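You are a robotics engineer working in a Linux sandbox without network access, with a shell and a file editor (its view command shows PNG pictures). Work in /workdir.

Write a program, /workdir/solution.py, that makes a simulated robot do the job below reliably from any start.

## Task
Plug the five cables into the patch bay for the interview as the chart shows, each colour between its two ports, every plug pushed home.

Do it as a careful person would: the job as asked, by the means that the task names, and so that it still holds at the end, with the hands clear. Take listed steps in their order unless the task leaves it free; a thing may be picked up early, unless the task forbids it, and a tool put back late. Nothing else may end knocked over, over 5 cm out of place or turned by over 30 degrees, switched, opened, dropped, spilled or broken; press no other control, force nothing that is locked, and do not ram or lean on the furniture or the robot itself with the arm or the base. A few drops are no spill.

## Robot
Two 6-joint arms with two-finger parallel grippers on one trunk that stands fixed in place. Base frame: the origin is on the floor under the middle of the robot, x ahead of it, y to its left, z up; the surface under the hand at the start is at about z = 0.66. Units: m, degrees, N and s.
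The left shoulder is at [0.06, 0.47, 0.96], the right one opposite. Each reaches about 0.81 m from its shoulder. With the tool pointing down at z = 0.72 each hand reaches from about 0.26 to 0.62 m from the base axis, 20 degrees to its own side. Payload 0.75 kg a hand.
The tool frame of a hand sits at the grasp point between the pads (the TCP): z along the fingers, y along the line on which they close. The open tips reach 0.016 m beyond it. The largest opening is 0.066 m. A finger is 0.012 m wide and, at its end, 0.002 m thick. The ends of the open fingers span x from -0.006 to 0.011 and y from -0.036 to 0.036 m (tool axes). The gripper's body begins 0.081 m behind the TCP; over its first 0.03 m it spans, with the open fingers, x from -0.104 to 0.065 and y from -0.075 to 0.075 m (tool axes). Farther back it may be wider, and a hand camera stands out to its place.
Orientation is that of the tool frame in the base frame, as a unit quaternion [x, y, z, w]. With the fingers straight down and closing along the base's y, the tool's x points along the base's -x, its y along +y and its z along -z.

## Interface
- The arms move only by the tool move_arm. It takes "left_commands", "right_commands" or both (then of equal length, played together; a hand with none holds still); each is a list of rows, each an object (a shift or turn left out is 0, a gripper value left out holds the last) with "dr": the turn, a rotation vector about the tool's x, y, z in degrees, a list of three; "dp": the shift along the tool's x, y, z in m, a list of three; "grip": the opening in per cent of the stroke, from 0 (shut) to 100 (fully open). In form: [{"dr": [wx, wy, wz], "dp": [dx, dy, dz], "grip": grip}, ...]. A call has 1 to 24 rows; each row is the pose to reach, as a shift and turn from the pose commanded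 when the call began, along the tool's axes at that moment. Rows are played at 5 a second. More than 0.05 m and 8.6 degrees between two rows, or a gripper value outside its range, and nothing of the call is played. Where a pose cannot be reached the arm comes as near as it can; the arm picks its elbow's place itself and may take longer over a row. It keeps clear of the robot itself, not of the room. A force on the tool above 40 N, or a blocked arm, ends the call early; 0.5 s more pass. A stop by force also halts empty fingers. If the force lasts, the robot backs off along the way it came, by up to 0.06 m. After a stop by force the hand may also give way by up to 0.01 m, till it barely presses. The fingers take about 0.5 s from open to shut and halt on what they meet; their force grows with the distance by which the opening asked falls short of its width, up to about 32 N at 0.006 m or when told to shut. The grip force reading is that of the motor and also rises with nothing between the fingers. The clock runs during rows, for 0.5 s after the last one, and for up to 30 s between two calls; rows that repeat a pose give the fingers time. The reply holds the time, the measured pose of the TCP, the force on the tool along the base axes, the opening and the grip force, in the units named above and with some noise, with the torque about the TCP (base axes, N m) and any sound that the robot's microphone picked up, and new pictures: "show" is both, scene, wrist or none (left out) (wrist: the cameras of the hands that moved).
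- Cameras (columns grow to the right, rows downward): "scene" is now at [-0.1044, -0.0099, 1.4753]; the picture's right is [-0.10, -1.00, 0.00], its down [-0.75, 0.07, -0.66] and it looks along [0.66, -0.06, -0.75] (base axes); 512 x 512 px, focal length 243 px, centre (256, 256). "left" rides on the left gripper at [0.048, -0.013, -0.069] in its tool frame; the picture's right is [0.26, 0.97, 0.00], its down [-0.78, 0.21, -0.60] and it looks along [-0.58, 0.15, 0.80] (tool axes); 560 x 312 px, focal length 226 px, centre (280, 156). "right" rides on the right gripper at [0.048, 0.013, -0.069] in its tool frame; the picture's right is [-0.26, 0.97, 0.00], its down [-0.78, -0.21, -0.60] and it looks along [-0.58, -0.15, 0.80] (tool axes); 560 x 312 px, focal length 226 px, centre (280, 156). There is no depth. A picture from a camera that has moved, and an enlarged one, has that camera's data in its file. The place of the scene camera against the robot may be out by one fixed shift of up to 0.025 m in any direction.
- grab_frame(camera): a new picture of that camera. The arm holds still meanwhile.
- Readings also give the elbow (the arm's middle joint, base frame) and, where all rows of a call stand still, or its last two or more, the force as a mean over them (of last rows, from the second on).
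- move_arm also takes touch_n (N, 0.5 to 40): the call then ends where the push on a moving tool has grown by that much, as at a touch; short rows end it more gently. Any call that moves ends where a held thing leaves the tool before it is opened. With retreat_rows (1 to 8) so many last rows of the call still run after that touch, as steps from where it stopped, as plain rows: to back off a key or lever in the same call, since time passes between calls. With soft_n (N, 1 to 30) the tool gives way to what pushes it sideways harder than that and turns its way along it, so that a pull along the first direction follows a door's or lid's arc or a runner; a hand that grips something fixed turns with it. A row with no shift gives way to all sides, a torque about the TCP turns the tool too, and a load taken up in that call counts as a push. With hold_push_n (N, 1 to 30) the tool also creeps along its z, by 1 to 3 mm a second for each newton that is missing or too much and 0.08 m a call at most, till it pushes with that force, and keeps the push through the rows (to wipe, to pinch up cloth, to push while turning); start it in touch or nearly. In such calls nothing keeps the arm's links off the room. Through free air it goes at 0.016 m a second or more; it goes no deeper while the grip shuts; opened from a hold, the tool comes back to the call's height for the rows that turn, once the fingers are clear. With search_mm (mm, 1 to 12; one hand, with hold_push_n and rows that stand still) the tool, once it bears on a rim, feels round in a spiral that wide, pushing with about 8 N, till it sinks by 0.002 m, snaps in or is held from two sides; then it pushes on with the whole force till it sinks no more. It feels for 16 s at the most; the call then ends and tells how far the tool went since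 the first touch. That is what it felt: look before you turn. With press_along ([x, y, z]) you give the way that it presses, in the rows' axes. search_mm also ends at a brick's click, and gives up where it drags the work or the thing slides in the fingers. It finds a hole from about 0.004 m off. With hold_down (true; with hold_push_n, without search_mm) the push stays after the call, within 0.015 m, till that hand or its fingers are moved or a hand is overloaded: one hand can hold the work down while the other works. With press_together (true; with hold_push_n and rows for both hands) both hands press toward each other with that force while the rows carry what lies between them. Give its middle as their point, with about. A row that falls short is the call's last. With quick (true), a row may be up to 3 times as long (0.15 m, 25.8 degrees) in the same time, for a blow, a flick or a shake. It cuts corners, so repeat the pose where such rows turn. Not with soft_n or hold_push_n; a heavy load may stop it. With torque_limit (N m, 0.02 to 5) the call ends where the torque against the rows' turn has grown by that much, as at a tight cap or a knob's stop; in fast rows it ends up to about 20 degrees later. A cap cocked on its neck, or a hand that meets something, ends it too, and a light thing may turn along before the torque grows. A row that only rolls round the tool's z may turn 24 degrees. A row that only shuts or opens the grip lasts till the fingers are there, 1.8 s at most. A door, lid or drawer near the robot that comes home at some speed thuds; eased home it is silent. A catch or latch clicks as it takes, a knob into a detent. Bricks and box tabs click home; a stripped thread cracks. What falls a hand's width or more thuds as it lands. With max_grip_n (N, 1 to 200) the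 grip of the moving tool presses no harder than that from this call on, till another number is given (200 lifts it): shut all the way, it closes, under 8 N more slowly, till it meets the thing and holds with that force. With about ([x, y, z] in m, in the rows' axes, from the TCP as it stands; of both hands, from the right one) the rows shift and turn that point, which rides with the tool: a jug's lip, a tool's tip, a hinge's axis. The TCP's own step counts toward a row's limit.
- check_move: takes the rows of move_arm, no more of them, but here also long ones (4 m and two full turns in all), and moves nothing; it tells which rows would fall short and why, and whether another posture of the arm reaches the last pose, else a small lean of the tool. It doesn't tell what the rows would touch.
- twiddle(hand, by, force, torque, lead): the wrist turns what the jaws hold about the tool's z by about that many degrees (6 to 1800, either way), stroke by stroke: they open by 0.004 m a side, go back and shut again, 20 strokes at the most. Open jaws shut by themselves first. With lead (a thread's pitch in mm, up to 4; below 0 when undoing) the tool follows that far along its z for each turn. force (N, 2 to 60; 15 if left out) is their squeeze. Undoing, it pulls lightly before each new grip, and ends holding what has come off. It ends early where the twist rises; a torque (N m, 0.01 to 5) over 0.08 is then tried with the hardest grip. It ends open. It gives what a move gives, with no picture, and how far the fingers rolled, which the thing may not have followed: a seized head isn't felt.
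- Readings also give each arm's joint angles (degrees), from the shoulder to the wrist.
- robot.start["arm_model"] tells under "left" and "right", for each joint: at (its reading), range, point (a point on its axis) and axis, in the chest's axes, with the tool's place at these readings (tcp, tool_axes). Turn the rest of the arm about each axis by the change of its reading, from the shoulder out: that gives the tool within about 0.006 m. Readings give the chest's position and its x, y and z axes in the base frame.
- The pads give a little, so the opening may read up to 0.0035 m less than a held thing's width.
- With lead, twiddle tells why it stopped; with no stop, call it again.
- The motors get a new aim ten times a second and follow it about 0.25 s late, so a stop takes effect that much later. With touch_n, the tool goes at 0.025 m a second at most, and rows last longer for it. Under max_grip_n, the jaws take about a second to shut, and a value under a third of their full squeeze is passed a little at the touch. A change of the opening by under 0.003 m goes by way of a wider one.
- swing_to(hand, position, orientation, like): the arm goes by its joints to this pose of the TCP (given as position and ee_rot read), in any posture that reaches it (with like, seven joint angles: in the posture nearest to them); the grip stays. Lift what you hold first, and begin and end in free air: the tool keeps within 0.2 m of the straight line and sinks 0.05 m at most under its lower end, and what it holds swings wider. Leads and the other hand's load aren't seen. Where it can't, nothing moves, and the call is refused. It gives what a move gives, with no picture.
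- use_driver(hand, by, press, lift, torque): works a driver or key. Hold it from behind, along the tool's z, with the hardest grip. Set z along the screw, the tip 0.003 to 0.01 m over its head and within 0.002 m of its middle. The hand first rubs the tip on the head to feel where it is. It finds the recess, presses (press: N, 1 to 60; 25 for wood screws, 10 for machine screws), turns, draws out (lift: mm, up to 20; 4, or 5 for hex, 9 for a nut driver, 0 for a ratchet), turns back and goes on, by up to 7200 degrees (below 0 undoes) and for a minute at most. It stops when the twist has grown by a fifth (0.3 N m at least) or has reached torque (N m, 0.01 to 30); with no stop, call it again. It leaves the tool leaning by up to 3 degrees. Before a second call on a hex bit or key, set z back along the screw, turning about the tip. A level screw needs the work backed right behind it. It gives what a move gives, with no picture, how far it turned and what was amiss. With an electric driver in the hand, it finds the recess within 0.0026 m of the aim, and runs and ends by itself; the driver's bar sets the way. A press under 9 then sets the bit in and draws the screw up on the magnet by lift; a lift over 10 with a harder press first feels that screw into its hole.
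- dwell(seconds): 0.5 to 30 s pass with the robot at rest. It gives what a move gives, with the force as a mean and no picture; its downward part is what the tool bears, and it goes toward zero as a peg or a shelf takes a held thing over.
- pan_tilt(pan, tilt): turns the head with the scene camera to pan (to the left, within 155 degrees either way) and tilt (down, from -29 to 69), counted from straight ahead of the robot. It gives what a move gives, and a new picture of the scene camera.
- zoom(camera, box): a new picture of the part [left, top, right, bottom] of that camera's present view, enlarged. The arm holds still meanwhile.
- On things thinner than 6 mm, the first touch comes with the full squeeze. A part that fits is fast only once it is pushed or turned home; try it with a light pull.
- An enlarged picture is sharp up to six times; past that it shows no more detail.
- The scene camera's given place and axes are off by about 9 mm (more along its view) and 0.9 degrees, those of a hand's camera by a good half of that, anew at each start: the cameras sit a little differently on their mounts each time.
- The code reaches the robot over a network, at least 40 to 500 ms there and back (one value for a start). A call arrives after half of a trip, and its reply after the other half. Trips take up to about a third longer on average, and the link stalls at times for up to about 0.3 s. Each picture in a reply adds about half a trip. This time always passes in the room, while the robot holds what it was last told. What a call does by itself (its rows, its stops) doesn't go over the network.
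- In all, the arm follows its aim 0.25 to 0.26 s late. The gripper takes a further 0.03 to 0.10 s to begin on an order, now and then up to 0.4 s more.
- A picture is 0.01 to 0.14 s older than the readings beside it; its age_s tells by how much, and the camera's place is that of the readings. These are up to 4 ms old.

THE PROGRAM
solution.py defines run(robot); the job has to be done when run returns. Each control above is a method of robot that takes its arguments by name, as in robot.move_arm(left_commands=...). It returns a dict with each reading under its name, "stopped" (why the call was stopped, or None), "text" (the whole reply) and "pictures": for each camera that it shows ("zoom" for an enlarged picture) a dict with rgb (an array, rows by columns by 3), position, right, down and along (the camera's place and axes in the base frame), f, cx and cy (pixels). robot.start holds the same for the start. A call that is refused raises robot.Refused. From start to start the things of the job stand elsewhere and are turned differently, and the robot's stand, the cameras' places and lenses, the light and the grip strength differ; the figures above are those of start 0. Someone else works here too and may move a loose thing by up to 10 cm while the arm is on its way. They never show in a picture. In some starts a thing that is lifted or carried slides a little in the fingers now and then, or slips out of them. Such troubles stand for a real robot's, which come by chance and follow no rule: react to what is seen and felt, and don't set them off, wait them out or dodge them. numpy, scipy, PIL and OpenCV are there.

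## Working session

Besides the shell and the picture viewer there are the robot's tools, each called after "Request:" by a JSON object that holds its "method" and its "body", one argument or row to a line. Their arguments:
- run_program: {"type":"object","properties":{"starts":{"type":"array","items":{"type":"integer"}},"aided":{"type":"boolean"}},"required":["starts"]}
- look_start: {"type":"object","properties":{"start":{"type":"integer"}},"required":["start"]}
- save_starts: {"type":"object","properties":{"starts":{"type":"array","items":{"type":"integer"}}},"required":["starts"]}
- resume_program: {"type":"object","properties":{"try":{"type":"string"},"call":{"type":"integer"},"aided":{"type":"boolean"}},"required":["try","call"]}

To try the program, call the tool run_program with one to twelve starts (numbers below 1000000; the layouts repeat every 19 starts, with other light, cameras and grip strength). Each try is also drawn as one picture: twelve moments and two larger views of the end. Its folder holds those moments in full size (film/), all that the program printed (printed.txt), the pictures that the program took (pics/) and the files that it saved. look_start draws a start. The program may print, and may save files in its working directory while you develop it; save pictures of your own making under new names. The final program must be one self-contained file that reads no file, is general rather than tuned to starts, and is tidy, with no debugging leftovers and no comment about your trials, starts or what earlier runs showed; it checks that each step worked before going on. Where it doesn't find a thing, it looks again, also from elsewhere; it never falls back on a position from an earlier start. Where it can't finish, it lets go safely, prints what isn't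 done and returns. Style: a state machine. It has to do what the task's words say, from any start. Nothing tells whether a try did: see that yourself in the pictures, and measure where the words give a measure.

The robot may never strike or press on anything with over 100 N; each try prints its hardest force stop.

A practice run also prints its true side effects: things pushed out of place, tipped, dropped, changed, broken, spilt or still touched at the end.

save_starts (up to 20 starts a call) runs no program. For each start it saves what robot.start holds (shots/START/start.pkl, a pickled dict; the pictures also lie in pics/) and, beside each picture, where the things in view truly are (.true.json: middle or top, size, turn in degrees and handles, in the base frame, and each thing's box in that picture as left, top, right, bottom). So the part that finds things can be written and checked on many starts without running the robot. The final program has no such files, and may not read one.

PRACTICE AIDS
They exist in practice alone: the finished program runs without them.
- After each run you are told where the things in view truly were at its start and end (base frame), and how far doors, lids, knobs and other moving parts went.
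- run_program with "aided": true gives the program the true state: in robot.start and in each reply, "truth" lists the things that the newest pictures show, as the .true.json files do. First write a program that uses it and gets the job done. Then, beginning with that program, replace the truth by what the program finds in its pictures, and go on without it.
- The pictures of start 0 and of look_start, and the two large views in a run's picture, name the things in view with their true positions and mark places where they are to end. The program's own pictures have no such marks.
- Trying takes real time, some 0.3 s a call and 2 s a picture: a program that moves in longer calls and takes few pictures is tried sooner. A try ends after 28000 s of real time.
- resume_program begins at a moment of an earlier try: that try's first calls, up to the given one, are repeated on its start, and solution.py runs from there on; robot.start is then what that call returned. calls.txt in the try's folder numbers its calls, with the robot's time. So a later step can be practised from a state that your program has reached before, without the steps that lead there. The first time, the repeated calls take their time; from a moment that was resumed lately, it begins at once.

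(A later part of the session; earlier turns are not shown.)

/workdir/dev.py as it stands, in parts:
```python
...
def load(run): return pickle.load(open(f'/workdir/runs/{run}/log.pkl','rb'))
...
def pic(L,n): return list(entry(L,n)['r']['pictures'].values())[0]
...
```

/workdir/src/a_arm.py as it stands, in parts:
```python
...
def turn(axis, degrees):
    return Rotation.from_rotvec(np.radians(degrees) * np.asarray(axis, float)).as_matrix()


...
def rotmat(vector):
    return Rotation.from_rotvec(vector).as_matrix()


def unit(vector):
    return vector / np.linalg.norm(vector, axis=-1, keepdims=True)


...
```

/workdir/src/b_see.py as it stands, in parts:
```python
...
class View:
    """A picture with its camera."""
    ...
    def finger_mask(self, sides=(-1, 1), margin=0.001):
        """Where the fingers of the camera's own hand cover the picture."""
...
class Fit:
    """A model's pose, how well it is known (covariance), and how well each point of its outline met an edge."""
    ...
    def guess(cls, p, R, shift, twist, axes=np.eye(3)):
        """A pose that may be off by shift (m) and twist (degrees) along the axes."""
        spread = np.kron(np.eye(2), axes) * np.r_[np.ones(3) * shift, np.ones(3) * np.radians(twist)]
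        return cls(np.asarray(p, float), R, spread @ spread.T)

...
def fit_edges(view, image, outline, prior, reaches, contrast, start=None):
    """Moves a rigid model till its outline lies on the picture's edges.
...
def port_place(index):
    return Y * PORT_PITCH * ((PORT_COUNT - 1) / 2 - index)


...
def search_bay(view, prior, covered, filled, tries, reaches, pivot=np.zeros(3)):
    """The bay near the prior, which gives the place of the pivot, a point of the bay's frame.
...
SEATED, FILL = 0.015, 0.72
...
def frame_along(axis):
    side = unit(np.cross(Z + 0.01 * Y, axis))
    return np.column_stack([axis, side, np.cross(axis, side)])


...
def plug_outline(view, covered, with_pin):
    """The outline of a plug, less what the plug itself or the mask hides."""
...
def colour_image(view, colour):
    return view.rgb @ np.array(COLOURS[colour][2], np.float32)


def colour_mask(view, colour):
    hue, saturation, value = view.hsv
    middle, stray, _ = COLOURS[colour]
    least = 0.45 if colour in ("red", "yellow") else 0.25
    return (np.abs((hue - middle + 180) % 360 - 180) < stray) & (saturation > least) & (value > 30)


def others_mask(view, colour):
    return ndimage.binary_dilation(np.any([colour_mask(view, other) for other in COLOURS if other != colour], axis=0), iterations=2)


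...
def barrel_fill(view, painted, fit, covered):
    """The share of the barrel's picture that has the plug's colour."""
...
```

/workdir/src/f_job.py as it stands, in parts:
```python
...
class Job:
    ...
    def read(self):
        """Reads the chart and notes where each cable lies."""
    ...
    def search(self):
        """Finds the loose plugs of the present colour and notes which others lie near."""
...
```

```bash
cd /workdir; cat src/f_job.py
```

```text
# ---------------------------------------------------------------- the job

class Head:
    """The scene camera; shift sets its place right."""

    def __init__(self, robot, room):
        self.robot, self.room = robot, room
        self.picture, self.shift = robot.start["pictures"]["scene"], np.zeros(3)

    def look(self, point=None, times=3.0):
        if point is None:
            picture = self.picture = self.robot.grab_frame(camera="scene")["pictures"]["scene"]
        else:
            box = View(self.picture, self.shift).box_round(np.asarray(point), times)
            picture = self.robot.zoom(camera="scene", box=box)["pictures"]["zoom"]
        return View(picture, self.shift)

    def find_bay(self):
        """The bay and a close picture of it; it is first looked for where it last stood."""
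        for guess in (self.room.bay, None, None):
            p, R = spot_bay(self.look()) if guess is None else (guess.p, guess.R)
            view = self.look(p, 3.6)
            prior = Fit.guess(p, R, (0.02, 0.012, 0.008), (1, 1, 2), frame_along(unit(p - view.origin)))
            bay = search_bay(view, prior, view.finger_mask(), self.room.filled, 20, (8, 6, 4, 3, 2, 1.5))
            trace(None, "scene bay", bay.p, np.degrees(rotvec(bay.R)), bay.met.mean(), bay.margin)
            if bay.met.mean() > 0.6 and bay.margin > 40:
                return bay, view
        raise Trouble("the scene camera does not show the bay")


def upright(fit):
    """The bay's pose, standing level on the desk."""
    return Fit(np.r_[fit.p[:2], DESK + PORT_HEIGHT], turn(Z, np.degrees(np.arctan2(-fit.R[0, 1], fit.R[1, 1]))), fit.doubt)


class Route:
    """One plug's way: the hand that picks it up and how, and the hand that plugs it in (None: it is laid down first)."""

    def __init__(self, plug, picker, grip, posture, plugger, index, cost):
        self.plug, self.picker, self.grip, self.posture = plug, picker, grip, posture
        self.plugger, self.index, self.cost = plugger, index, cost

    def likeness(self, other):
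        """How far this route repeats the other's way to pick the plug up, from 0 to 1."""
        if other.picker is not self.picker or other.grip.part != self.grip.part or norm(other.plug.p - self.plug.p) > 0.015:
            return 0.0
        return 0.3 + 0.7 * np.exp(-np.hypot(other.grip.roll - self.grip.roll, other.grip.lean - self.grip.lean) / 8)


class Job:
    """The state machine: each state is a method that returns the next one."""

    PATIENCE, TAKING_LEAN = 16, 32

    def __init__(self, robot):
        self.robot, self.room = robot, Room()
        self.head = Head(robot, self.room)
        self.hands = [Hand(robot, side, self.room) for side in ("left", "right")]
        self.chart, self.gaps, self.snapped = {}, {}, set()
        self.pushes, self.idle_pushes = Counter(), Counter()
        self.setbacks, self.failed_routes = Counter(), []
        self.whereabouts, self.others, self.desk_view = {}, [], None
        self.colour = self.route = self.docking = None
        self.retries = 0

    def run(self):
        state = self.survey
        while state is not None:
            trace(None, "=== " + state.__name__)
            try:
                state = state()
            except (Trouble, self.robot.Refused) as trouble:
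                print("Setback in %s: %s" % (state.__name__, trouble))
                self.setbacks[self.colour] += 1
                self.retries += 1
                if state == self.pick:
                    self.failed_routes.append(self.route)
                state = self.recover if self.retries < 6 else self.abandon

    def other(self, hand):
        return self.hands[hand is self.hands[0]]

    def holder(self):
        """The hand that holds a plug; of two, the one that has the barrel."""
        return min((hand for hand in self.hands if hand.holds()), key=lambda hand: hand.grip.part, default=None)

    # ------------------------------------------------------------ looking and planning

    def survey(self):
        """Clears the view and relates the cameras to the hands."""
        for hand in self.hands:
            hand.calibrate()
        seen, _ = self.head.find_bay()
        self.room.bay, self.room.wall = upright(seen), seen.p[0] + BAY_DEPTH
        places = []
        for hand, index in zip(self.hands, (2, 9)):
            places.append(Docking(hand, index, 0).survey(30))
            hand.park()
        self.room.bay.p[:2] = np.mean(places, axis=0)[:2]
        self.head.shift += self.room.bay.p - seen.p
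        self.room.wall = find_wall(self.head.look(), self.room.bay) - WALL_MARGIN
        trace(None, "room", self.room.bay.p, self.room.wall)
        return self.read

    def read(self):
        """Reads the chart and notes where each cable lies."""
        times = (3.2, 2.4, 3.8, 1.8)[self.retries % 4]
        wall = self.room.wall + WALL_MARGIN
        self.chart = read_chart(self.head.look([wall, self.room.bay.p[1], DESK + 0.23], times), wall)
        print("The chart says:", ", ".join("%s %s" % (LABELS[index], colour) for index, colour in sorted(self.chart.items())))
        for side in (1, -1):
            view = self.head.look([0.48, 0.32 * side, DESK])
            for colour in COLOURS:
                for plug in spot_plugs(view, colour, view.finger_mask(), self.room.bay):
                    self.whereabouts[colour] = plug.p
        return self.inspect

    def inspect(self):
        """With both hands out of the way, sees where the bay stands and how each plug sits in it."""
        self.colour = self.route = self.docking = None
        for hand in self.hands:
            hand.park()
        bay, self.desk_view = self.head.find_bay()
        self.room.bay = upright(bay)
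        self.gaps = {index: plug_gap(self.desk_view, bay, index, self.chart[index]) for index in self.pushes}
        self.room.filled = {index for index, gap in self.gaps.items() if gap is not None}
        self.snapped &= self.room.filled
        self.retries = 0
        return self.choose

    def is_home(self, index):
        """Whether the plug snapped in and still shows no gap; the more pushes have not moved it, the less the picture counts."""
        limit = 0.003 + 0.0015 * self.idle_pushes[index] if index in self.snapped else 0.001 if self.idle_pushes[index] > 2 else -np.inf
        return index in self.room.filled and self.gaps[index] < limit

    def choose(self):
        """Finishes what is begun; then takes the cables side by side, those next to the bay first."""
        ports = [index for index, colour in self.chart.items()
                 if not self.is_home(index) and self.setbacks[colour] < self.PATIENCE and self.pushes[index] < self.PATIENCE]
        if not ports:
            return self.finish
        begun, middle = {self.chart[index] for index in self.room.filled}, self.room.bay.p[1]

        def rank(index):
            colour = self.chart[index]
            aside = self.whereabouts.get(colour, -Y)[1] - middle
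            return self.setbacks[colour] // 8, index not in self.room.filled, colour not in begun, aside < 0, abs(aside)

        index = min(ports, key=rank)
        self.colour = self.chart[index]
        if index in self.room.filled:
            self.route = Route(None, None, None, None, None, index, 0)
            return self.grip_again
        return self.plan

    def loose_plugs(self, view):
        """The plugs of the present colour in a picture, less those in the bay."""
        covered, axis = view.finger_mask(), self.room.bay.R[:, 0]
        for index in self.room.filled if view.hand is None else ():
            covered |= plug_mask(view, self.room.port(index) - SEATED * axis, axis)
        seats = [self.room.port(index) - SEATED * axis for index in self.room.filled if self.chart[index] == self.colour]
        slack = 0.012 if view.hand is None else 0.04
        return [plug for plug in spot_plugs(view, self.colour, covered, self.room.bay)
                if all(norm(unit(seat - view.origin) - unit(plug.p - view.origin)) * norm(seat - view.origin) > slack for seat in seats)]

    def search_views(self):
        """Pictures of the desk: from the scene camera, then from the hands' cameras."""
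        side = 1 if self.whereabouts.get(self.colour, Y)[1] > self.room.bay.p[1] else -1
        for place in ([0.48, 0.32 * side, DESK], [0.48, -0.32 * side, DESK], [0.4, self.room.bay.p[1], DESK]):
            yield self.head.look(place)
        for ahead, sideways in ((0.3, 0.15), (0.3, -0.15), (0.32, 0.4), (0.32, -0.4), (0.42, 0.15), (0.42, -0.15)):
            hand = self.hands[sideways * side < 0]
            hand.set_grip(0.06)
            hand.travel(np.array([ahead, sideways * side, 0.88]), attitude(0, 0, -20))
            view = hand.look()
            hand.set_grip(0.028)
            hand.park()
            yield view

    def search(self):
        """Finds the loose plugs of the present colour and notes which others lie near."""
        for view in self.search_views():
            plugs = self.loose_plugs(view)
            if plugs:
                self.others = [plug for colour in COLOURS if colour != self.colour
                               for plug in spot_plugs(view, colour, view.finger_mask(), self.room.bay)]
                self.whereabouts[self.colour] = plugs[0].p
                return plugs
        self.whereabouts.pop(self.colour, None)
        self.setbacks[self.colour] += 2
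        return []

    def grips(self, hand, plug, part, others):
        """The grips by which the hand can take the lying plug, each with its posture and a cost."""
        rolls, leans = Grip.PARTS[part][3:]
        near = np.array([other.p + station * other.R[:, 0] for other in others for station in np.arange(-0.025, 0.046, 0.01)] + [-X])
        for grip in (Grip(part, roll, lean, True) for roll in rolls for lean in leans):
            p, R = grip.pose(plug)
            room = min(self.room.clearance(*grip.pose(plug, gap), grip.opening) for gap in (0, 0.025, 0.05))
            if room < 0.004 or all(self.room.clearance(*pose, grip.opening) < 0.025 for pose in grip.lookouts(plug)):
                continue
            tips = [p + R @ [0, side * grip.opening / 2, FINGER_TIP] for side in (-1, 1)]
            crowding = max(0, 0.018 - min(np.linalg.norm((near - tip)[:, :2], axis=1).min() for tip in tips))
            for q in hand.kin.postures(p, R):
                above = hand.kin.inverse(*grip.pose(plug, 0.05), q)
                if above is None or q[2] < np.radians(32) or np.any(np.abs(above - hand.kin.limits.T) < 0.06):
                    continue
                bend = np.degrees(min(abs(q[4]), above[4] * np.sign(q[4])))
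                if bend > 5:
                    yield grip, above, (abs(grip.lean - leans[0]) / 20 + abs(grip.roll) / 12 + max(0, 13 - bend) / 3
                                        + abs(q[3]) / 3 + max(0, 0.018 - room) * 200 + crowding * 200)

    def routes(self, plug, others, ports):
        """The ways to bring the plug to one of the ports. A cable's outer plug goes first: its mate then swings into the gap."""
        for hand in self.hands:
            partner = self.other(hand)
            grips = [found for part in ("barrel", "pin") for found in self.grips(hand, plug, part, others)]
            for index in ports:
                far = 20 * norm(plug.p - self.room.port(index)) - 60 * abs(plug.p[1] - self.room.bay.p[1])
                rolls = {lean: port_roll(hand, index, lean) for lean in {grip.lean for grip, _, _ in grips if grip.part == "barrel"}}
                partner_roll = port_roll(partner, index, self.TAKING_LEAN) if grips else None
                for grip, q, cost in grips:
                    plugger, roll, extra = (hand, rolls[grip.lean], 0) if grip.part == "barrel" else (partner, partner_roll, 1.5)
                    if roll is None:
                        plugger, roll, extra = None, 0, 9
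                    else:
                        extra += 25 * max(0, norm(self.room.port(index) - plugger.kin.points[1]) - 0.68)
                    yield Route(plug, hand, grip, q, plugger, index, far + cost + extra + abs(roll) / 15)

    def plan(self):
        """Picks the plug, the port, the hands and the grip for the next step."""
        ports = [index for index, colour in self.chart.items() if colour == self.colour and index not in self.room.filled]
        plugs = self.search()
        routes = [route for plug in plugs for route in self.routes(plug, self.others + [p for p in plugs if p is not plug], ports)]
        self.route = route = min(routes, key=lambda route: route.cost + 3 * sum(map(route.likeness, self.failed_routes)), default=None)
        if route is None or sum(norm(failed.plug.p - route.plug.p) < 0.015 for failed in self.failed_routes) > 2:
            return self.tug
        trace(route.picker, "route", self.colour, route.index, route.grip.part, route.grip.roll, route.grip.lean, route.plugger and route.plugger.side, route.cost, route.plug.p, route.plug.R[:, 0], np.degrees(route.posture))
        for hand in self.hands:
            hand.tether = next((self.room.port(index) - 0.04 * X for index in self.room.filled if self.chart[index] == self.colour), None)
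        return self.pick

    # ------------------------------------------------------------ moving plugs

    def find_again(self):
        """The route's plug as the picking hand sees it from above."""
        route, hand = self.route, self.route.picker
        for p, R in route.grip.lookouts(route.plug):
            if self.room.clearance(p, R, hand.width) < 0.025 or not hand.postures(p, R):
                continue
            hand.travel(p, R, route.posture)
            plugs = self.loose_plugs(hand.look())
            trace(hand, "spot", [(found.p - route.plug.p) * 1000 for found in plugs], [found.sureness for found in plugs])
            for plug in sorted(plugs, key=lambda plug: norm(plug.p - route.plug.p)):
                alike = plug.R[:, 0] @ route.plug.R[:, 0]
                if norm(plug.p - route.plug.p) < 0.05 and abs(alike) > 0.94:
                    return Fit(plug.p, frame_along(plug.R[:, 0] * np.sign(alike)), plug.doubt)
        raise Trouble("the %s plug is not where it was" % self.colour)

    def pick(self):
        """Grips the plug and lifts it."""
        route, hand = self.route, self.route.picker
        hand.set_grip(route.grip.opening)
        plug = self.find_again()
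        hand.travel(*route.grip.pose(plug, 0.05), route.posture)
        hand.grasp(self.colour, plug, route.grip, 0.0055 + 0.001 * min(self.setbacks[self.colour], 3))
        hand.rise(0.12)
        hand.see_held(self.colour)
        return self.carry_on()

    def tug(self):
        """Where the plug cannot be taken or is not in sight, pulls it out into the open by its cable."""
        bay, self.failed_routes = self.room.bay, []
        view = self.head.look([0.42, self.whereabouts.get(self.colour, bay.p)[1], DESK], 2.6)
        others = [spot for colour in COLOURS if colour != self.colour for spot in spot_cable(view, colour)]
        seats = [self.room.port(index) for index in self.room.filled if self.chart[index] == self.colour]
        cable = spot_cable(view, self.colour)
        spots = [spot for spot in cable if all(norm(spot.p - seat) > 0.14 for seat in seats)]
        if self.colour in self.whereabouts:
            end = self.whereabouts[self.colour]
            outward = np.sign(end[1] - bay.p[1]) * (1 if abs(end[1]) < 0.45 else -2)
            pull = np.array([np.clip(bay.p[0] - 0.08 - end[0], -0.11, 0.08), 0.04 * outward, 0])
        else:
            ends = [spot for spot in spots if not any(norm(other.p - spot.p - 0.035 * spot.R[:, 0]) < 0.03 for other in cable)]
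            if not ends:
                raise Trouble("neither a loose %s plug nor its cable is in sight" % self.colour)
            spot = ends[self.setbacks[self.colour] % len(ends)]
            end, pull = spot.p, -0.1 * spot.R[:, 0]
        ways = [(cost + 25 * norm(spot.p - end) - 6 * share, hand, spot, grip, posture, share * pull)
                for spot in spots for hand in self.hands for grip, posture, cost in self.grips(hand, spot, "cable", others)
                for share in (1.0, 0.5) if self.room.clearance(spot.p + share * pull + 0.03 * Z, grip.pose(spot)[1], 0) > 0.012]
        if not ways:
            raise Trouble("no hand can take the %s plug or its cable" % self.colour)
        _, hand, spot, grip, posture, pull = min(ways, key=lambda way: way[0])
        trace(hand, "route tug", self.colour, end, spot.p, grip.lean, pull, np.degrees(posture))
        hand.set_grip(grip.opening)
        hand.travel(*grip.pose(spot, 0.07), posture)
        hand.pinch_cable(self.colour, spot, grip)
        hand.rise(0.03)
        hand.shift(pull, touch_n=18)
        hand.shift(-0.015 * Z)
        hand.let_go(0.06)
        self.setbacks[self.colour] += 1
        return self.inspect

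    def carry_on(self):
        """The next state for the plug that is held."""
        hand, index = self.holder(), self.route.index
        if hand.grip.part == "pin":
            return self.lay_down if port_roll(self.other(hand), index, self.TAKING_LEAN) is None else self.hand_over
        return self.lay_down if not 15 < hand.lean() < 48 or port_roll(hand, index, hand.lean()) is None else self.approach

    def hand_over(self):
        """One hand holds the plug out by its pin, and the other takes the barrel."""
        giver = self.holder()
        taker, place = self.other(giver), np.array([0.37, 0.04 * giver.sign, 0.86])
        for _ in range(3):
            giver.travel(*giver.carrying(place, np.eye(3), -80 * giver.sign))
            giver.see_held(self.colour)
            if (giver.R @ giver.axis)[0] > 0.985:
                break
        plug = Fit(giver.p + giver.R @ giver.centre, frame_along(giver.R @ giver.axis), None)
        grip = Grip("barrel", -22 * taker.sign, self.TAKING_LEAN, False)
        taker.set_grip(grip.opening)
        plug = taker.find_offered(self.colour, plug, grip)
        taker.travel(*grip.pose(plug, 0.05), taker.q)
        taker.grasp(self.colour, plug, grip)
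        giver.let_go(0.09)
        giver.park()
        taker.see_held(self.colour)
        return self.carry_on()

    def lay_down(self):
        """Lays the plug on a bare spot of the desk, tip ahead, from where it is easy to take anew."""
        hand, goal, view = self.holder(), self.room.port(self.route.index), self.desk_view
        R = attitude(0, 0, np.clip(hand.lean(), -15, 38))
        lift = 0.004 + 0.04 * abs((R @ hand.axis)[2])
        bare = ndimage.distance_transform_edt(np.pad(wood_mask(view), 1))[1:-1, 1:-1].astype(np.float32)

        def cost(spot):
            room = self.room.clearance(*Grip("pin", 0, 5, True).pose(Fit(spot + 0.02 * X, np.eye(3), None)), 0.04)
            free = sample(bare, view.project(spot + np.array([[-0.012 * X, 0.012 * X, 0.035 * X]]))).min() / view.scale(spot)
            strain = 0 if hand.tether is None else max(0, norm(spot - hand.tether) - CABLE_REACH + 0.08)
            return (norm(spot - goal) + 2 * abs(spot[0] - 0.38) + 0.5 * abs(spot[1] - 0.1 * hand.sign)
                    - 25 * min(free, 0.025) + 100 * max(0, 0.018 - room) + 20 * strain)

        spots = [np.array([x, y, DESK + 0.011]) for x in np.arange(0.335, 0.5, 0.015) for y in np.arange(-0.44, 0.45, 0.015)]
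        for spot in sorted(spots, key=cost):
            p = spot + lift * Z - R @ hand.centre
            if self.room.clearance(p + 0.06 * Z, R, 0.03) > 0.012 and any(abs(q[4]) > 0.2 and q[2] > 0.6 for q in hand.postures(p, R)):
                hand.travel(p + 0.06 * Z, R)
                hand.settle(p, R, 0.003, 2, touch_n=15)
                hand.let_go(0.06)
                self.whereabouts[self.colour] = spot
                self.setbacks[self.colour] += 1
                return self.inspect
        raise Trouble("there is no spot to lay the %s plug on" % self.colour)

    def approach(self):
        """Brings the plug before its port."""
        hand, index = self.holder(), self.route.index
        self.docking = Docking(hand, index, port_roll(hand, index, hand.lean()))
        self.docking.survey(hand.lean())
        hand.see_held(self.colour)
        self.docking.come_down()
        return self.insert

    def insert(self):
        """Lines the plug up and pushes; where the tip meets the panel, tries again."""
        for attempt in range(4):
            self.docking.find_port(self.colour, attempt > 0)
            self.docking.line_up(self.colour)
            if self.push() > 0.012:
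                return self.release
        raise Trouble("the %s plug does not enter its port" % self.colour)

    def push(self):
        index = self.route.index
        depth, snapped = self.docking.push()
        trace(self.docking.hand, "pushed", depth * 1000, snapped, port=(self.colour, index))
        if depth > 0.012:
            self.pushes[index] += 1
            self.idle_pushes[index] = 0 if snapped else self.idle_pushes[index] + 1
        if snapped:
            self.snapped.add(index)
        return depth

    def release(self):
        hand = self.docking.hand
        hand.let_go(0.06)
        hand.rise(0.04)
        return self.inspect

    def grip_again(self):
        """Takes a plug that stands out of its port by the barrel and pushes it home."""
        index = self.route.index
        rolls = [(port_roll(hand, index, self.TAKING_LEAN), hand) for hand in self.hands]
        roll, hand = min(((roll, hand) for roll, hand in rolls if roll is not None), key=lambda pair: abs(pair[0]), default=(0, None))
        if hand is None:
            raise Trouble("no hand reaches the %s port" % LABELS[index])
        grip, docking = Grip("barrel", roll, self.TAKING_LEAN, False), Docking(hand, index, roll)
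        hand.set_grip(grip.opening - 0.002)
        docking.survey(grip.lean)
        centre = port_place(index) - (SEATED + self.gaps[index]) * X
        for gap in (0.06, 0.04):
            hand.travel(*grip.pose(Fit(docking.seen_at(centre), docking.seen_axes, None), gap), hand.q)
            if not docking.follow(hand.look(), 0.004, 1.0):
                raise Trouble("the bay is not where it was")
        hand.grasp(self.colour, Fit(docking.seen_at(centre), docking.seen_axes, None), grip)
        self.docking = docking
        docking.follow(hand.look(), 0.002, 0.4)
        self.push()
        return self.release

    # ------------------------------------------------------------ when things go wrong

    def recover(self):
        """Draws the hands back; a plug that is still held is tried once more, then laid down."""
        holder, docking = self.holder(), self.docking
        if holder is not None and docking is not None and docking.place is not None:
            self.docking, depth = None, docking.tip()[0][0]
            if depth > 0.02:
                self.pushes[docking.index] += 1
                holder = None
            elif depth > -0.04:
                holder.shift(-(depth + 0.04) * docking.ways[:, 0], step=0.005)
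        for hand in self.hands:
            if hand is not holder and not hand.parked():
                hand.let_go(0.06)
                hand.rise(0.04)
                hand.park()
        if holder is None:
            return self.inspect if self.chart else self.survey
        if holder.p[2] < DESK + 0.12:
            holder.rise(0.06)
        if self.retries > 2:
            return self.lay_down
        holder.see_held(self.colour)
        return self.carry_on()

    def abandon(self):
        """Sets a held plug down where it is and clears the hands, as far as that can be done."""
        for hand in self.hands:
            with suppress(Trouble, self.robot.Refused):
                if hand.holds():
                    hand.shift(max(0, 0.35 - hand.p[0]) * X, touch_n=12)
                    hand.shift((DESK + 0.02 - hand.p[2]) * Z, touch_n=12)
            with suppress(Trouble, self.robot.Refused):
                if not hand.parked():
                    hand.let_go(0.06)
                    hand.park()
        return self.finish if self.retries > 8 else self.inspect if self.chart else self.survey

    def finish(self):
        missing = ["the %s plug at %s" % (colour, LABELS[index]) for index, colour in self.chart.items() if not self.is_home(index)]
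        if not self.chart:
            print("Not done: the chart was not read, so no cable is plugged in.")
        elif missing:
            print("Not done:", ", ".join(missing))
        else:
            print("All five cables are plugged in as the chart shows.")


def run(robot):
    Job(robot).run()
```

```bash
cd /workdir; cat dev.py; ls runs; grep -h " gap " runs/024_start3*/printed.txt | awk '{print}' | head -20
```

```text
import sys,pickle,glob
exec(open('/workdir/src/a_arm.py').read())
np.set_printoptions(precision=4,suppress=True,linewidth=200)
def load(run): return pickle.load(open(f'/workdir/runs/{run}/log.pkl','rb'))
def quat(r,s): return Rotation.from_quat(r[s+'_ee_rot']).as_matrix()
exec(open('/workdir/src/b_see.py').read())
from mont import mont
def truth_bay(st):
    c=np.array([t for t in st['truth'] if t['name']=='patch bay'][0]['centre']); return np.array([c[0]-0.08,c[1],0.705]),np.eye(3)
def draw(v,pts,w=None,k=2):
    im=cv2.resize(v.rgb.astype(np.uint8),None,fx=k,fy=k,interpolation=cv2.INTER_CUBIC)
    for i,u in enumerate(v.project(pts)):
        if v.holds(u): cv2.circle(im,tuple(int(x) for x in ((u+0.5)*k-0.5)*8),8,(0,255,0) if w is None or w[i]>0.3 else (255,0,0),-1,cv2.LINE_AA,3)
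    return im
def rectify(v,pose,ys,zs,top=False):
    yy,zz=np.meshgrid(ys,zs); P=np.stack([0*yy,yy,zz],-1) if not top else np.stack([zz,yy,0*yy+top],-1)
    return sample(v.rgb,v.project(P@pose[1].T+pose[0])).astype(np.uint8)
def hv(e,off,c='right'):
    r=e['state']; p=np.array(r[c+'_position']);R=quat(r,c)
    return View(list(e['pic']['pictures'].values())[0],R@off,(p,R,r[c+'_grip_width']))
def mounts(L):
    out={}
    for e in L:
        if 'pic' in e and e['tag']=='cal' and e['state'][e['side']+'_grip_width']<0.04: out[e['side']]=fit_fingertips(hv(e,np.zeros(3),e['side']))[0]
    return out
def tplugs(r,col): return [(np.array(t['centre']),t['yaw'],t['tilt']) for t in r.get('truth',[]) if t['name']==col+' jack plug']
def entry(L,n): return [e for e in L if e.get('n')==n][0]
def pic(L,n): return list(entry(L,n)['r']['pictures'].values())[0]
def rgb(L,n): return np.asarray(pic(L,n)['rgb'])[...,:3].astype(np.uint8)
def sheet(ims,name='m.png',width=1600,h=390):
    ims=[cv2.resize(i,(int(i.shape[1]*h/i.shape[0]),h),interpolation=cv2.INTER_AREA if i.shape[0]>h else cv2.INTER_CUBIC) for i in ims]
    rows=[[]]
    for i in ims:
        if sum(x.shape[1] for x in rows[-1])+i.shape[1]>width: rows.append([])
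        rows[-1].append(i)
    w=max(sum(x.shape[1] for x in r) for r in rows)
    cv2.imwrite(name,np.vstack([np.pad(np.hstack(r),((0,0),(0,w-sum(x.shape[1] for x in r)),(0,0))) for r in rows])[:,:,::-1])
def hview(L,n,side):
    """the hand view as the program had it"""
    import re
    m=[e['trace'] for e in L if 'trace' in e and ' %s mount '%side[0] in e['trace']][-1]
    off=np.array([float(x) for x in re.search(r'\[(.*?)\]',m).group(1).split()])/1000
    r=[e['r'] for e in L if 'n' in e and e['n']<=n and side+'_position' in e['r'] and side+'_commands' in e['args'] or e.get('args',{}).get('hand')==side and e['n']<=n][-1]
    p=np.array(r[side+'_position']); R=quat(r,side)
    return View(pic(L,n),R@off,(p,R,r[side+'_grip_width']))
def trace(*a,**k): pass
002_start1
003_start0
004_start0
005_start11
006_start11
007_start0
007_start13
007_start3
007_start6
008_start0
008_start12
008_start3
008_start6
009_start0
009_start11
010_start11
010_start22
010_start25
011_start1
011_start14
011_start18
011_start3
011_start7
011_start9
012_start12
012_start4
013_start0
013_start9
014_start0
014_start9
015_start0
016_start0
016_start9
017_start0
017_start3
017_start4
017_start9
018_start1
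018_start2
018_start4
018_start5
019_start6
019_start7
020_start15
020_start6
021_start6
022_start10
022_start11
022_start6
022_start8
023_start12
023_start6
024_start32
024_start33
024_start35
024_start36
024_start37
024_start38
82 #68 - gap 3 yellow [0.281 -0.055 -0.003] 80.93 1
162 #139 - gap 3 yellow [0.528 0.413 0.024] 77.69 1
162 #139 - gap 9 yellow [0.464 -0.240 0.012] 80.23 1
230 #191 - gap 3 yellow [0.644 0.388 -0.004] 79.89 1
230 #191 - gap 9 yellow [0.450 0.020 0.016] 79.02 1
230 #191 - gap 4 blue [0.162 0.186 0.022] 82.54 1
312 #260 - gap 3 yellow [0.624 0.493 0.003] 79.82 1
312 #260 - gap 9 yellow [0.515 -0.073 -0.007] 81.4 1
312 #260 - gap 4 blue [0.488 0.214 -0.009] 86.48 1
312 #260 - gap 6 blue [0.439 -0.089 0.002] 86.24 1
381 #312 - gap 3 yellow [0.688 0.403 0.001] 78.96 1
381 #312 - gap 9 yellow [0.541 -0.133 0.022] 78.48 1
381 #312 - gap 4 blue [0.484 0.339 0.020] 84.71 1
381 #312 - gap 6 blue [0.505 -0.082 0.007] 84.97 1
381 #312 - gap 5 red [0.235 -0.163 -0.016] 81.33 1
466 #385 - gap 3 yellow [0.642 0.438 -0.004] 79.1 1
466 #385 - gap 9 yellow [0.547 -0.071 0.001] 78.7 1
466 #385 - gap 4 blue [0.549 0.257 0.012] 81.75 1
466 #385 - gap 6 blue [0.578 -0.063 -0.006] 84.82 1
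466 #385 - gap 5 red [0.496 -0.126 0.005] 79.99 1
```

```bash
cd /workdir; cat > t40.py <<'EOF'
# regression set for plug_gap: (picture, bay fit, [(index, colour, old gap)])
from dev import *
import re
S=[]
for run in sys.argv[1:]:
    try: L=load(run)
    except Exception as e: print(run,e); continue
    by={}
    for e in L:
        if 'trace' in e:
            m=re.match(r'\d+ #(\d+) - scene bay \[(.*?)\] \[(.*?)\]',e['trace'])
            if m: by[int(m.group(1))]=dict(p=np.array(m.group(2).split(),float),rv=np.array(m.group(3).split(),float),gaps=[])
            m=re.match(r'\d+ #(\d+) - gap (\d+) (\w+) \[(.*?)\] (\S+) (\S+)',e['trace'])
            if m: by[int(m.group(1))]['gaps'].append((int(m.group(2)),m.group(3),float(m.group(4).split()[0]),float(m.group(5)),float(m.group(6))))
    first=min(by); shift=None
    room=[e['trace'] for e in L if 'trace' in e and ' - room ' in e['trace']][0]
    shift=np.array(re.search(r'\[(.*?)\]',room).group(1).split(),float)-by[first]['p']
    ns=[n for n in by if by[n]['gaps']]
    for n in ns[1::2]+ns[-1:]:
        d=by[n]; v=View(pic(L,n),shift)
        prior=Fit.guess(d['p'],rotmat(np.radians(d['rv'])),(0.02,0.012,0.008),(1,1,2),frame_along(unit(d['p']-v.origin)))
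        bay=search_bay(v,prior,v.finger_mask(),{g[0] for g in d['gaps']},6,(8,6,4,3,2,1.5))
        S.append(dict(run=run,n=n,pic=pic(L,n),shift=shift,p=bay.p,R=bay.R,gaps=d['gaps']))
pickle.dump(S,open('gapset.pkl','wb')); print(len(S))
EOF
time python t40.py 018_start1 018_start2 018_start4 018_start5 019_start6 019_start7 020_start15 020_start6 022_start10 022_start11 022_start6 022_start8 023_start12 023_start6 024_start3{2,3,5,6,7,8} 017_start0 017_start3 017_start9
```

```text
178
real	0m51.121s
user	0m57.099s
sys	0m4.986s
```

```bash
cd /workdir; cat > t41.py <<'EOF'
from dev import *
S=pickle.load(open('gapset.pkl','rb'))
def gap2(view, bay, index, colour, pen):
    axis, covered = bay.R[:, 0], others_mask(view, colour)
    seat = bay.p + bay.R @ port_place(index) - SEATED * axis
    image, outline = colour_image(view, colour), plug_outline(view, covered, False)
    priors = [Fit.guess(seat - gap * axis, bay.R, (0.004, 0.0006, 0.0003), (0.5, 1, 1.5), bay.R) for gap in np.arange(0, 0.025, 0.004)]
    fit = max((fit_edges(view, image, outline, prior, (4, 3, 2, 1.5), 12) for prior in priors), key=lambda fit: fit.met.sum()-pen*abs((seat - fit.p) @ axis))
    fill = barrel_fill(view, colour_mask(view, colour), fit, covered)
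    return (seat - fit.p) @ axis*1000, fit.met.sum(), fill
rows=[]
for s in S:
    v=View(s['pic'],s['shift']); bay=Fit(s['p'],s['R'],None)
    for i,c,g,m,f in s['gaps']:
        r=gap2(v,bay,i,c,700); rows.append((g,m,f,*r))
        if abs(g)>1.5 or abs(r[0])>1.5 or r[1]<45 or r[2]<0.8: print(s['run'],s['n'],i,c,'old %.1f %.0f %.2f'%(g,m,f),'new %.1f %.0f %.2f'%r)
    # empty ports
    filled={g[0] for g in s['gaps']}; chart={5:'red',7:'red',4:'blue',6:'blue',3:'yellow',9:'yellow',2:'green',8:'green',1:'purple',10:'purple'}
    for i in set(chart)-filled:
        r=gap2(v,bay,i,chart[i],700)
        if r[1]>20 and r[2]>0.35: print('EMPTY',s['run'],s['n'],i,chart[i],'%.1f %.0f %.2f'%r)
rows=np.array(rows); print(len(rows)); print(np.percentile(rows,[1,10,50,90,99],axis=0))
EOF
time python t41.py
```

```text
018_start4 545 2 green old 10.6 83 1.00 new 10.6 83 1.00
018_start4 767 1 purple old 5.7 81 1.00 new 5.6 77 1.00
018_start5 139 9 yellow old 1.8 82 1.00 new 1.7 82 1.00
018_start5 259 9 yellow old 1.6 81 1.00 new 1.6 81 1.00
018_start5 259 4 blue old 1.8 85 1.00 new 1.8 84 1.00
018_start5 376 9 yellow old 1.7 80 1.00 new 1.7 79 1.00
018_start5 376 4 blue old 2.1 83 1.00 new 2.1 83 1.00
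018_start5 488 9 yellow old 1.8 80 1.00 new 1.8 81 1.00
018_start5 488 4 blue old 2.0 85 1.00 new 2.0 85 1.00
018_start5 584 9 yellow old 1.7 83 1.00 new 1.7 83 1.00
018_start5 584 4 blue old 2.1 80 1.00 new 2.1 80 1.00
018_start5 584 2 green old 1.6 81 1.00 new 1.6 75 1.00
018_start5 584 9 yellow old 1.7 83 1.00 new 1.7 83 1.00
018_start5 584 4 blue old 2.1 80 1.00 new 2.1 80 1.00
018_start5 584 2 green old 1.6 81 1.00 new 1.6 75 1.00
019_start6 167 5 red old 2.0 79 1.00 new 2.1 79 1.00
019_start6 251 5 red old 1.8 78 1.00 new 1.8 77 1.00
019_start6 267 5 red old 1.9 77 1.00 new 1.8 77 1.00
019_start6 297 5 red old 2.2 77 1.00 new 2.2 77 1.00
019_start6 326 5 red old 2.1 76 1.00 new 2.1 76 1.00
019_start6 433 5 red old 1.7 76 1.00 new 1.7 75 1.00
019_start6 502 5 red old 2.1 74 1.00 new 2.1 74 1.00
019_start6 583 5 red old 1.9 74 1.00 new 1.9 73 1.00
019_start6 648 5 red old 1.7 71 1.00 new 1.7 71 1.00
019_start6 648 1 purple old 1.9 76 1.00 new 1.9 73 1.00
019_start6 652 5 red old 1.8 75 1.00 new 1.8 75 1.00
019_start6 652 1 purple old 2.2 75 1.00 new 2.2 71 1.00
019_start6 668 5 red old 2.2 73 1.00 new 2.2 74 1.00
019_start6 668 1 purple old 2.2 76 1.00 new 2.1 71 1.00
019_start6 682 5 red old 1.7 71 1.00 new 1.7 71 1.00
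019_start6 682 1 purple old 1.9 81 1.00 new 1.9 75 1.00
019_start6 684 5 red old 1.7 74 1.00 new 1.7 74 1.00
019_start6 684 1 purple old 2.2 77 1.00 new 2.2 74 1.00
019_start7 615 10 purple old 11.0 81 1.00 new 11.0 81 1.00
019_start7 702 1 purple old 2.5 75 1.00 new 2.5 75 1.00
019_start7 726 1 purple old 2.3 77 1.00 new 2.2 77 1.00
020_start6 578 8 green old 1.7 71 1.00 new 1.7 70 1.00
020_start6 681 8 green old 1.5 73 1.00 new 1.5 70 1.00
020_start6 820 9 yellow old 1.8 72 1.00 new 1.8 72 1.00
020_start6 849 10 purple old 0.6 74 1.00 new 1.5 54 1.00
020_start6 949 10 purple old 0.9 71 1.00 new 1.9 56 1.00
020_start6 999 4 blue old 1.6 80 1.00 new 1.6 80 1.00
020_start6 999 8 green old 1.6 77 1.00 new 1.3 67 1.00
022_start10 151 3 yellow old 2.1 79 1.00 new 2.1 79 1.00
022_start10 291 3 yellow old 2.2 80 1.00 new 2.1 80 1.00
022_start10 433 3 yellow old 2.2 81 1.00 new 2.2 82 1.00
022_start10 559 3 yellow old 2.1 81 1.00 new 2.1 81 1.00
022_start10 684 3 yellow old 2.1 81 1.00 new 2.1 81 1.00
022_start10 684 4 blue old 1.6 82 1.00 new 1.6 82 1.00
022_start10 684 3 yellow old 2.1 81 1.00 new 2.1 81 1.00
022_start10 684 4 blue old 1.6 82 1.00 new 1.6 82 1.00
022_start11 147 3 yellow old 1.8 80 1.00 new 1.8 80 1.00
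022_start11 275 3 yellow old 1.8 80 1.00 new 1.8 80 1.00
022_start11 359 3 yellow old 2.1 79 1.00 new 2.1 79 1.00
022_start11 465 3 yellow old 1.9 80 1.00 new 1.9 80 1.00
022_start11 556 3 yellow old 1.9 81 1.00 new 2.0 81 1.00
022_start11 672 3 yellow old 1.9 82 1.00 new 1.9 82 1.00
022_start11 672 1 purple old 5.1 82 1.00 new 5.1 82 1.00
022_start11 699 3 yellow old 1.9 82 1.00 new 1.9 82 1.00
022_start6 96 3 yellow old 1.6 77 1.00 new 1.6 77 1.00
022_start6 194 9 yellow old 1.6 75 1.00 new 1.6 75 1.00
022_start6 283 3 yellow old 1.8 76 1.00 new 1.7 77 1.00
022_start6 283 9 yellow old 1.8 72 1.00 new 1.7 72 1.00
022_start6 283 4 blue old 2.4 83 1.00 new 2.4 83 1.00
022_start6 423 9 yellow old 1.7 75 1.00 new 1.7 75 1.00
022_start6 423 4 blue old 2.0 84 1.00 new 2.0 78 1.00
022_start6 531 9 yellow old 1.7 76 1.00 new 1.6 76 1.00
022_start6 531 4 blue old 1.9 85 1.00 new 1.9 85 1.00
022_start6 644 4 blue old 2.3 84 1.00 new 2.2 84 1.00
022_start6 727 4 blue old 2.0 84 1.00 new 2.0 84 1.00
022_start6 816 3 yellow old 1.7 73 1.00 new 1.6 73 1.00
022_start6 816 9 yellow old 1.6 74 1.00 new 1.5 73 1.00
022_start6 816 4 blue old 2.1 83 1.00 new 2.1 78 1.00
022_start6 816 1 purple old 2.6 74 1.00 new 2.6 72 1.00
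022_start6 871 9 yellow old 1.4 73 1.00 new 1.5 73 1.00
022_start6 871 4 blue old 2.3 84 1.00 new 2.3 85 1.00
022_start6 871 8 green old 1.7 75 1.00 new 1.6 68 1.00
022_start6 871 9 yellow old 1.4 73 1.00 new 1.5 73 1.00
022_start6 871 4 blue old 2.3 84 1.00 new 2.3 85 1.00
022_start6 871 8 green old 1.7 75 1.00 new 1.6 68 1.00
023_start12 363 6 blue old 1.8 84 1.00 new 1.8 71 1.00
023_start12 464 6 blue old 1.7 85 1.00 new 1.7 76 1.00
023_start12 597 6 blue old 1.8 85 1.00 new 1.8 80 1.00
023_start12 725 6 blue old 1.7 83 1.00 new 1.7 80 1.00
023_start12 779 6 blue old 1.8 83 1.00 new 1.8 77 1.00
023_start12 779 2 green old 0.6 58 0.68 new 0.6 43 1.00
023_start12 779 10 purple old 1.5 76 1.00 new 1.5 75 1.00
023_start6 163 9 yellow old 5.8 80 1.00 new 5.9 79 1.00
023_start6 243 9 yellow old 1.9 76 1.00 new 1.9 75 1.00
023_start6 330 9 yellow old 1.7 79 1.00 new 1.7 79 1.00
023_start6 464 9 yellow old 1.9 74 1.00 new 1.9 74 1.00
023_start6 570 9 yellow old 1.8 75 1.00 new 1.8 75 1.00
023_start6 688 9 yellow old 1.9 77 1.00 new 1.9 76 1.00
023_start6 688 9 yellow old 1.9 77 1.00 new 1.9 76 1.00
024_start32 511 7 red old 1.6 82 1.00 new 1.7 82 1.00
024_start32 627 7 red old 1.7 83 1.00 new 1.7 83 1.00
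024_start32 627 10 purple old 1.6 82 1.00 new 1.6 81 1.00
024_start32 627 7 red old 1.7 83 1.00 new 1.7 83 1.00
024_start32 627 10 purple old 1.6 82 1.00 new 1.6 81 1.00
024_start33 561 8 green old 2.2 78 1.00 new 2.1 72 1.00
024_start33 665 8 green old 2.1 78 1.00 new 2.0 78 1.00
024_start33 665 8 green old 2.1 78 1.00 new 2.0 78 1.00
024_start35 423 5 red old 1.9 81 1.00 new 1.9 81 1.00
024_start35 545 5 red old 2.1 82 1.00 new 2.0 82 1.00
024_start35 664 5 red old 2.0 83 1.00 new 2.0 83 1.00
024_start35 664 5 red old 2.0 83 1.00 new 2.0 83 1.00
024_start36 955 3 yellow old 1.4 54 0.66 new 1.4 51 0.77
024_start36 955 2 green old 9.3 53 0.85 new 0.3 38 1.00
024_start36 955 1 purple old -4.0 48 1.00 new -4.0 48 1.00
024_start36 1020 3 yellow old 1.1 52 0.62 new 1.1 52 0.69
024_start36 1020 2 green old 3.7 65 1.00 new -0.1 44 1.00
024_start36 1050 3 yellow old 1.1 49 0.67 new 1.2 48 0.73
024_start36 1050 2 green old 1.8 71 1.00 new 2.6 51 1.00
024_start38 305 3 yellow old 1.5 80 1.00 new 1.5 80 1.00
024_start38 629 3 yellow old 1.7 80 1.00 new 1.7 79 1.00
024_start38 680 3 yellow old 1.6 80 1.00 new 1.6 80 1.00
017_start0 498 6 blue old 1.5 85 1.00 new 1.5 85 1.00
017_start0 564 6 blue old 1.5 85 1.00 new 1.5 85 1.00
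017_start0 624 6 blue old 1.6 86 1.00 new 1.6 86 1.00
1092
[[ 0.2555 57.7664  0.8086  0.2538 52.9786  1.    ]
 [ 0.4581 73.534   1.      0.4521 69.7179  1.    ]
 [ 0.797  79.86    1.      0.7896 79.0275  1.    ]
 [ 1.5    84.4     1.      1.5002 84.142   1.    ]
 [ 2.3    86.3681  1.      2.2371 86.4448  1.    ]]
real	1m22.019s
user	1m20.756s
sys	0m0.269s
```

```bash
cd /workdir; cat > t42.py <<'EOF'
from dev import *
import re
for run in sys.argv[1:]:
    L=load(run)
    es=[e for e in L if 'r' in e and e['r'].get('truth') and sum('jack plug' in t['name'] for t in e['r']['truth'])>=10 and any(t['name']=='patch bay' for t in e['r']['truth'])]
    e=es[-1]; tr=e['r']['truth']; b=[t for t in tr if t['name']=='patch bay'][0]
    P=np.array(sorted([t['centre'] for t in tr if 'jack plug' in t['name']],key=lambda c:-c[1]))
    Rb=turn(Z,b['yaw']+90); loc=(P-np.array(b['centre']))@Rb
    line=np.polyfit(loc[:,1],loc[:,0],1)
    g={}
    for x in L:
        m=re.match(r'\d+ #(\d+) - gap (\d+) (\w+) \[(.*?)\]',x.get('trace',''))
        if m: g[int(m.group(2))]=float(m.group(4).split()[0])
    print(run,e['n'],b['centre'],b['yaw']); print('  true',np.round(-(loc[:,0]+0.085)*1000,1)); print('  seen',np.array([g.get(i,np.nan) for i in range(1,11)]).round(1))
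EOF
python t42.py 018_start5 022_start10 022_start11 022_start6 023_start6 024_start3{2,3,5,8}; python - <<'EOF'
exec(open('/workdir/dev.py').read())
L=load('024_start33')
e=[e for e in L if 'r' in e and e['r'].get('truth')][-1]
print(e['r']['truth'][:4])
print([ (e['n'],e['r'].get('heard')) for e in L if 'r' in e and e['r'].get('heard')])
EOF
```

```text
018_start5 582 [0.516, -0.11, 0.704] -90.0
  true [-1.  1.  0.  1.  0.  1.  0.  1.  2.  1.]
  seen [0.7 1.6 0.6 2.1 0.6 1.  0.8 0.5 1.7 0.4]
022_start10 646 [0.566, -0.109, 0.704] -90.0
  true [65. -1. -0. -0. -0. -0. -0.  1.  1.  1.]
  seen [1.1 1.1 2.1 1.6 0.9 1.  0.9 1.  0.8 0.5]
022_start11 679 [0.524, -0.006, 0.704] -93.0
  true [ 5.6  0.7  1.8 -0.1  0.   0.1  0.3  0.4 -0.5 -0.3]
  seen [0.7 0.9 1.9 0.7 0.5 1.  0.5 1.3 1.  0.6]
022_start6 849 [0.539, -0.067, 0.704] -83.0
  true [ 1.1  1.4  1.8  2.2  0.5 -0.1 -0.8  0.6  0.1 -0.6]
  seen [0.9 1.2 1.3 2.3 0.3 1.  0.7 1.7 1.4 1. ]
023_start6 644 [0.523, -0.064, 0.704] -87.0
  true [65.4 -0.5 -0.6  0.3  0.2  0.1  1.  -0.2  0.7 -0.4]
  seen [0.4 0.5 1.2 0.8 0.7 1.1 1.3 0.8 1.9 0.9]
024_start32 625 [0.528, -0.012, 0.704] -89.0
  true [ 2.2  0.8  0.5  0.1  0.7  0.3  0.9 -0.4 -0.8 -0.2]
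  seen [1.3 0.6 0.8 0.7 0.6 0.6 1.7 0.7 0.6 1.6]
024_start33 663 [0.568, -0.11, 0.704] -90.0
  true [ 2.  1.  1.  1.  1.  1. -0.  1. -0. -1.]
  seen [0.7 0.7 1.  0.8 0.7 1.1 0.8 2.1 0.9 0.5]
024_start35 589 [0.566, -0.109, 0.704] -90.0
  true [ -1.  -0.  -0.   1.  -0.   1.   1.   1.   1. -58.]
  seen [0.7 0.7 1.1 0.6 2.  0.9 1.2 0.8 0.8 0.6]
024_start38 678 [0.566, -0.11, 0.704] -90.0
  true [ 1.  1.  1.  1. -0. -0. -0. -0. -0. -0.]
  seen [1.  0.9 1.6 0.7 0.5 1.  0.6 1.  0.8 0.6]
[{'name': 'red patch cable', 'centre': [0.347, -0.118, 0.686], 'corners': [[0.266, -0.076, 0.686], [0.269, -0.103, 0.698], [0.45, -0.164, 0.705], [0.449, -0.093, 0.705]], 'top_z': 0.705}, {'name': 'red jack plug', 'centre': [0.482, -0.093, 0.705], 'size': [0.014, 0.014, 0.07], 'yaw': -144.0, 'tilt': 90, 'foot_top_z': [0.698, 0.712]}, {'name': 'red jack plug', 'centre': [0.483, -0.165, 0.705], 'size': [0.014, 0.014, 0.07], 'yaw': -95.0, 'tilt': 90, 'foot_top_z': [0.698, 0.712]}, {'name': 'blue patch cable', 'centre': [0.351, -0.111, 0.681], 'corners': [[0.449, -0.057, 0.705], [0.262, -0.097, 0.676], [0.265, -0.119, 0.679], [0.45, -0.128, 0.704]], 'top_z': 0.705}]
[(87, 'snap'), (155, 'snap'), (225, 'snap'), (296, 'snap'), (365, 'snap'), (434, 'snap'), (482, 'snap'), (554, 'snap'), (602, 'snap'), (658, 'snap')]
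```

```bash
cd /workdir; cat > t43.py <<'EOF'
from dev import *
import re
rows=[]
for run in sys.argv[1:]:
    T=[l for l in open(f'runs/{run}/printed.txt')]
    pushes=[];cur=None;idx=None
    for l in T:
        m=re.search(r' route (\w+) (\d+) ',l)
        if m: idx=int(m.group(2))
        m=re.search(r'#(\d+) \w push (\S+) \[(.*?)\] \[(.*?)\](.*)',l)
        if m: pushes.append((float(m.group(2)),float(m.group(3).split()[0]),'snap' in m.group(5)))
        m=re.search(r' pushed (\S+) (\w+)',l)
        if m: cur=(idx,pushes[-3:],float(m.group(1)),m.group(2)); pushes=[]
        m=re.search(r' gap (\d+) (\w+) \[(\S+)',l)
        if m and cur and int(m.group(1))==cur[0]:
            rows.append((float(m.group(3)),run,cur)); cur=None
for g,run,cur in sorted(rows,key=lambda r:r[0])[::3]: print('%.1f'%g,run,cur[0],' '.join('%g:%.1f%s'%(f,d,'*'*s) for f,d,s in cur[1]),cur[3])
EOF
python t43.py 022_start10 022_start11 022_start6 022_start8 023_start12 023_start6 024_start3{2,3,5,6,7,8}; ls runs/024_start33
```

```text
-4.0 024_start36 1 8:20.1 10:27.8 10:30.0* True
0.2 022_start11 7 12:26.9 12:27.3 14:30.8* True
0.2 024_start32 5 8:22.2 8:22.2 10:29.5* True
0.3 023_start12 2 10:24.7 10:25.0 12:35.9* True
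0.3 024_start32 2 10:30.8 10:32.0 10:33.9* True
0.4 022_start10 10 8:24.5 8:26.0 8:28.5* True
0.4 023_start12 4 8:23.2 8:23.6 10:29.8* True
0.4 023_start12 1 8:22.7 10:31.0 10:33.2* True
0.4 023_start12 8 8:27.5 8:27.6 10:31.2* True
0.5 023_start12 5 8:23.0 8:23.1 10:29.9* True
0.5 024_start32 8 8:24.6 8:25.3 10:31.1* True
0.5 022_start11 10 10:24.1 10:26.4 10:28.8* True
0.5 023_start6 4 8:23.8 8:25.7 8:30.1* True
0.6 023_start6 10 6:24.0 6:24.8 8:32.3* True
0.6 022_start11 2 10:25.7 12:28.2 12:30.6* True
0.6 022_start8 2 12:22.1 14:26.3 14:28.1* True
0.6 024_start36 10 6:27.5 6:28.5 6:29.0* True
0.6 024_start33 2 8:23.0 10:30.0 10:32.9* True
0.7 022_start6 7 6:27.4 8:27.7 10:30.4* True
0.7 024_start38 5 8:25.3 8:25.4 10:31.0* True
0.7 023_start12 9 6:24.9 6:25.2 8:30.9* True
0.7 024_start38 4 8:24.4 8:24.5 10:31.7* True
0.8 024_start38 2 8:25.0 8:27.4 8:29.9* True
0.8 024_start38 7 8:26.7 8:26.9 10:32.7* True
0.8 023_start6 5 8:21.2 10:27.5 10:29.9* True
0.9 022_start10 4 10:24.1 10:25.0 12:29.2* True
0.9 022_start6 1 4:28.5 6:28.7 8:30.4* True
0.9 022_start6 1 4:30.6 6:31.8 6:32.1 False
0.9 023_start6 8 8:27.8 8:28.3 10:32.9* True
0.9 024_start33 5 10:27.3 10:28.2 12:32.8* True
1.0 024_start33 3 10:28.0 10:29.0 12:32.8* True
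1.0 024_start36 6 8:24.6 8:25.3 10:28.0* True
1.1 022_start10 1 14:25.2 14:26.2 16:31.8* True
1.1 024_start36 9 6:19.6 6:20.5 8:27.6* True
1.2 024_start36 3 8:21.4 8:21.8 10:28.1* True
1.3 022_start6 3 10:19.7 12:25.0 12:28.6* True
1.3 024_start35 7 6:19.9 8:27.1 8:28.4* True
1.4 022_start8 4 8:23.0 10:26.9 10:30.2* True
1.4 024_start32 10 6:21.5 8:28.3 8:30.4* True
1.7 022_start10 3 16:27.6 16:27.6 16:28.6* True
1.8 023_start6 9 4:24.5 4:24.6 6:28.6* True
2.1 024_start33 8 6:22.4 6:22.4 8:29.3* True
3.5 022_start6 9 12:25.5 12:26.1 14:36.6 False
5.8 023_start6 9 10:26.8 10:27.0 12:36.3 False
calls.txt
film
film.png
log.pkl
pics
printed.txt
solution.py
```

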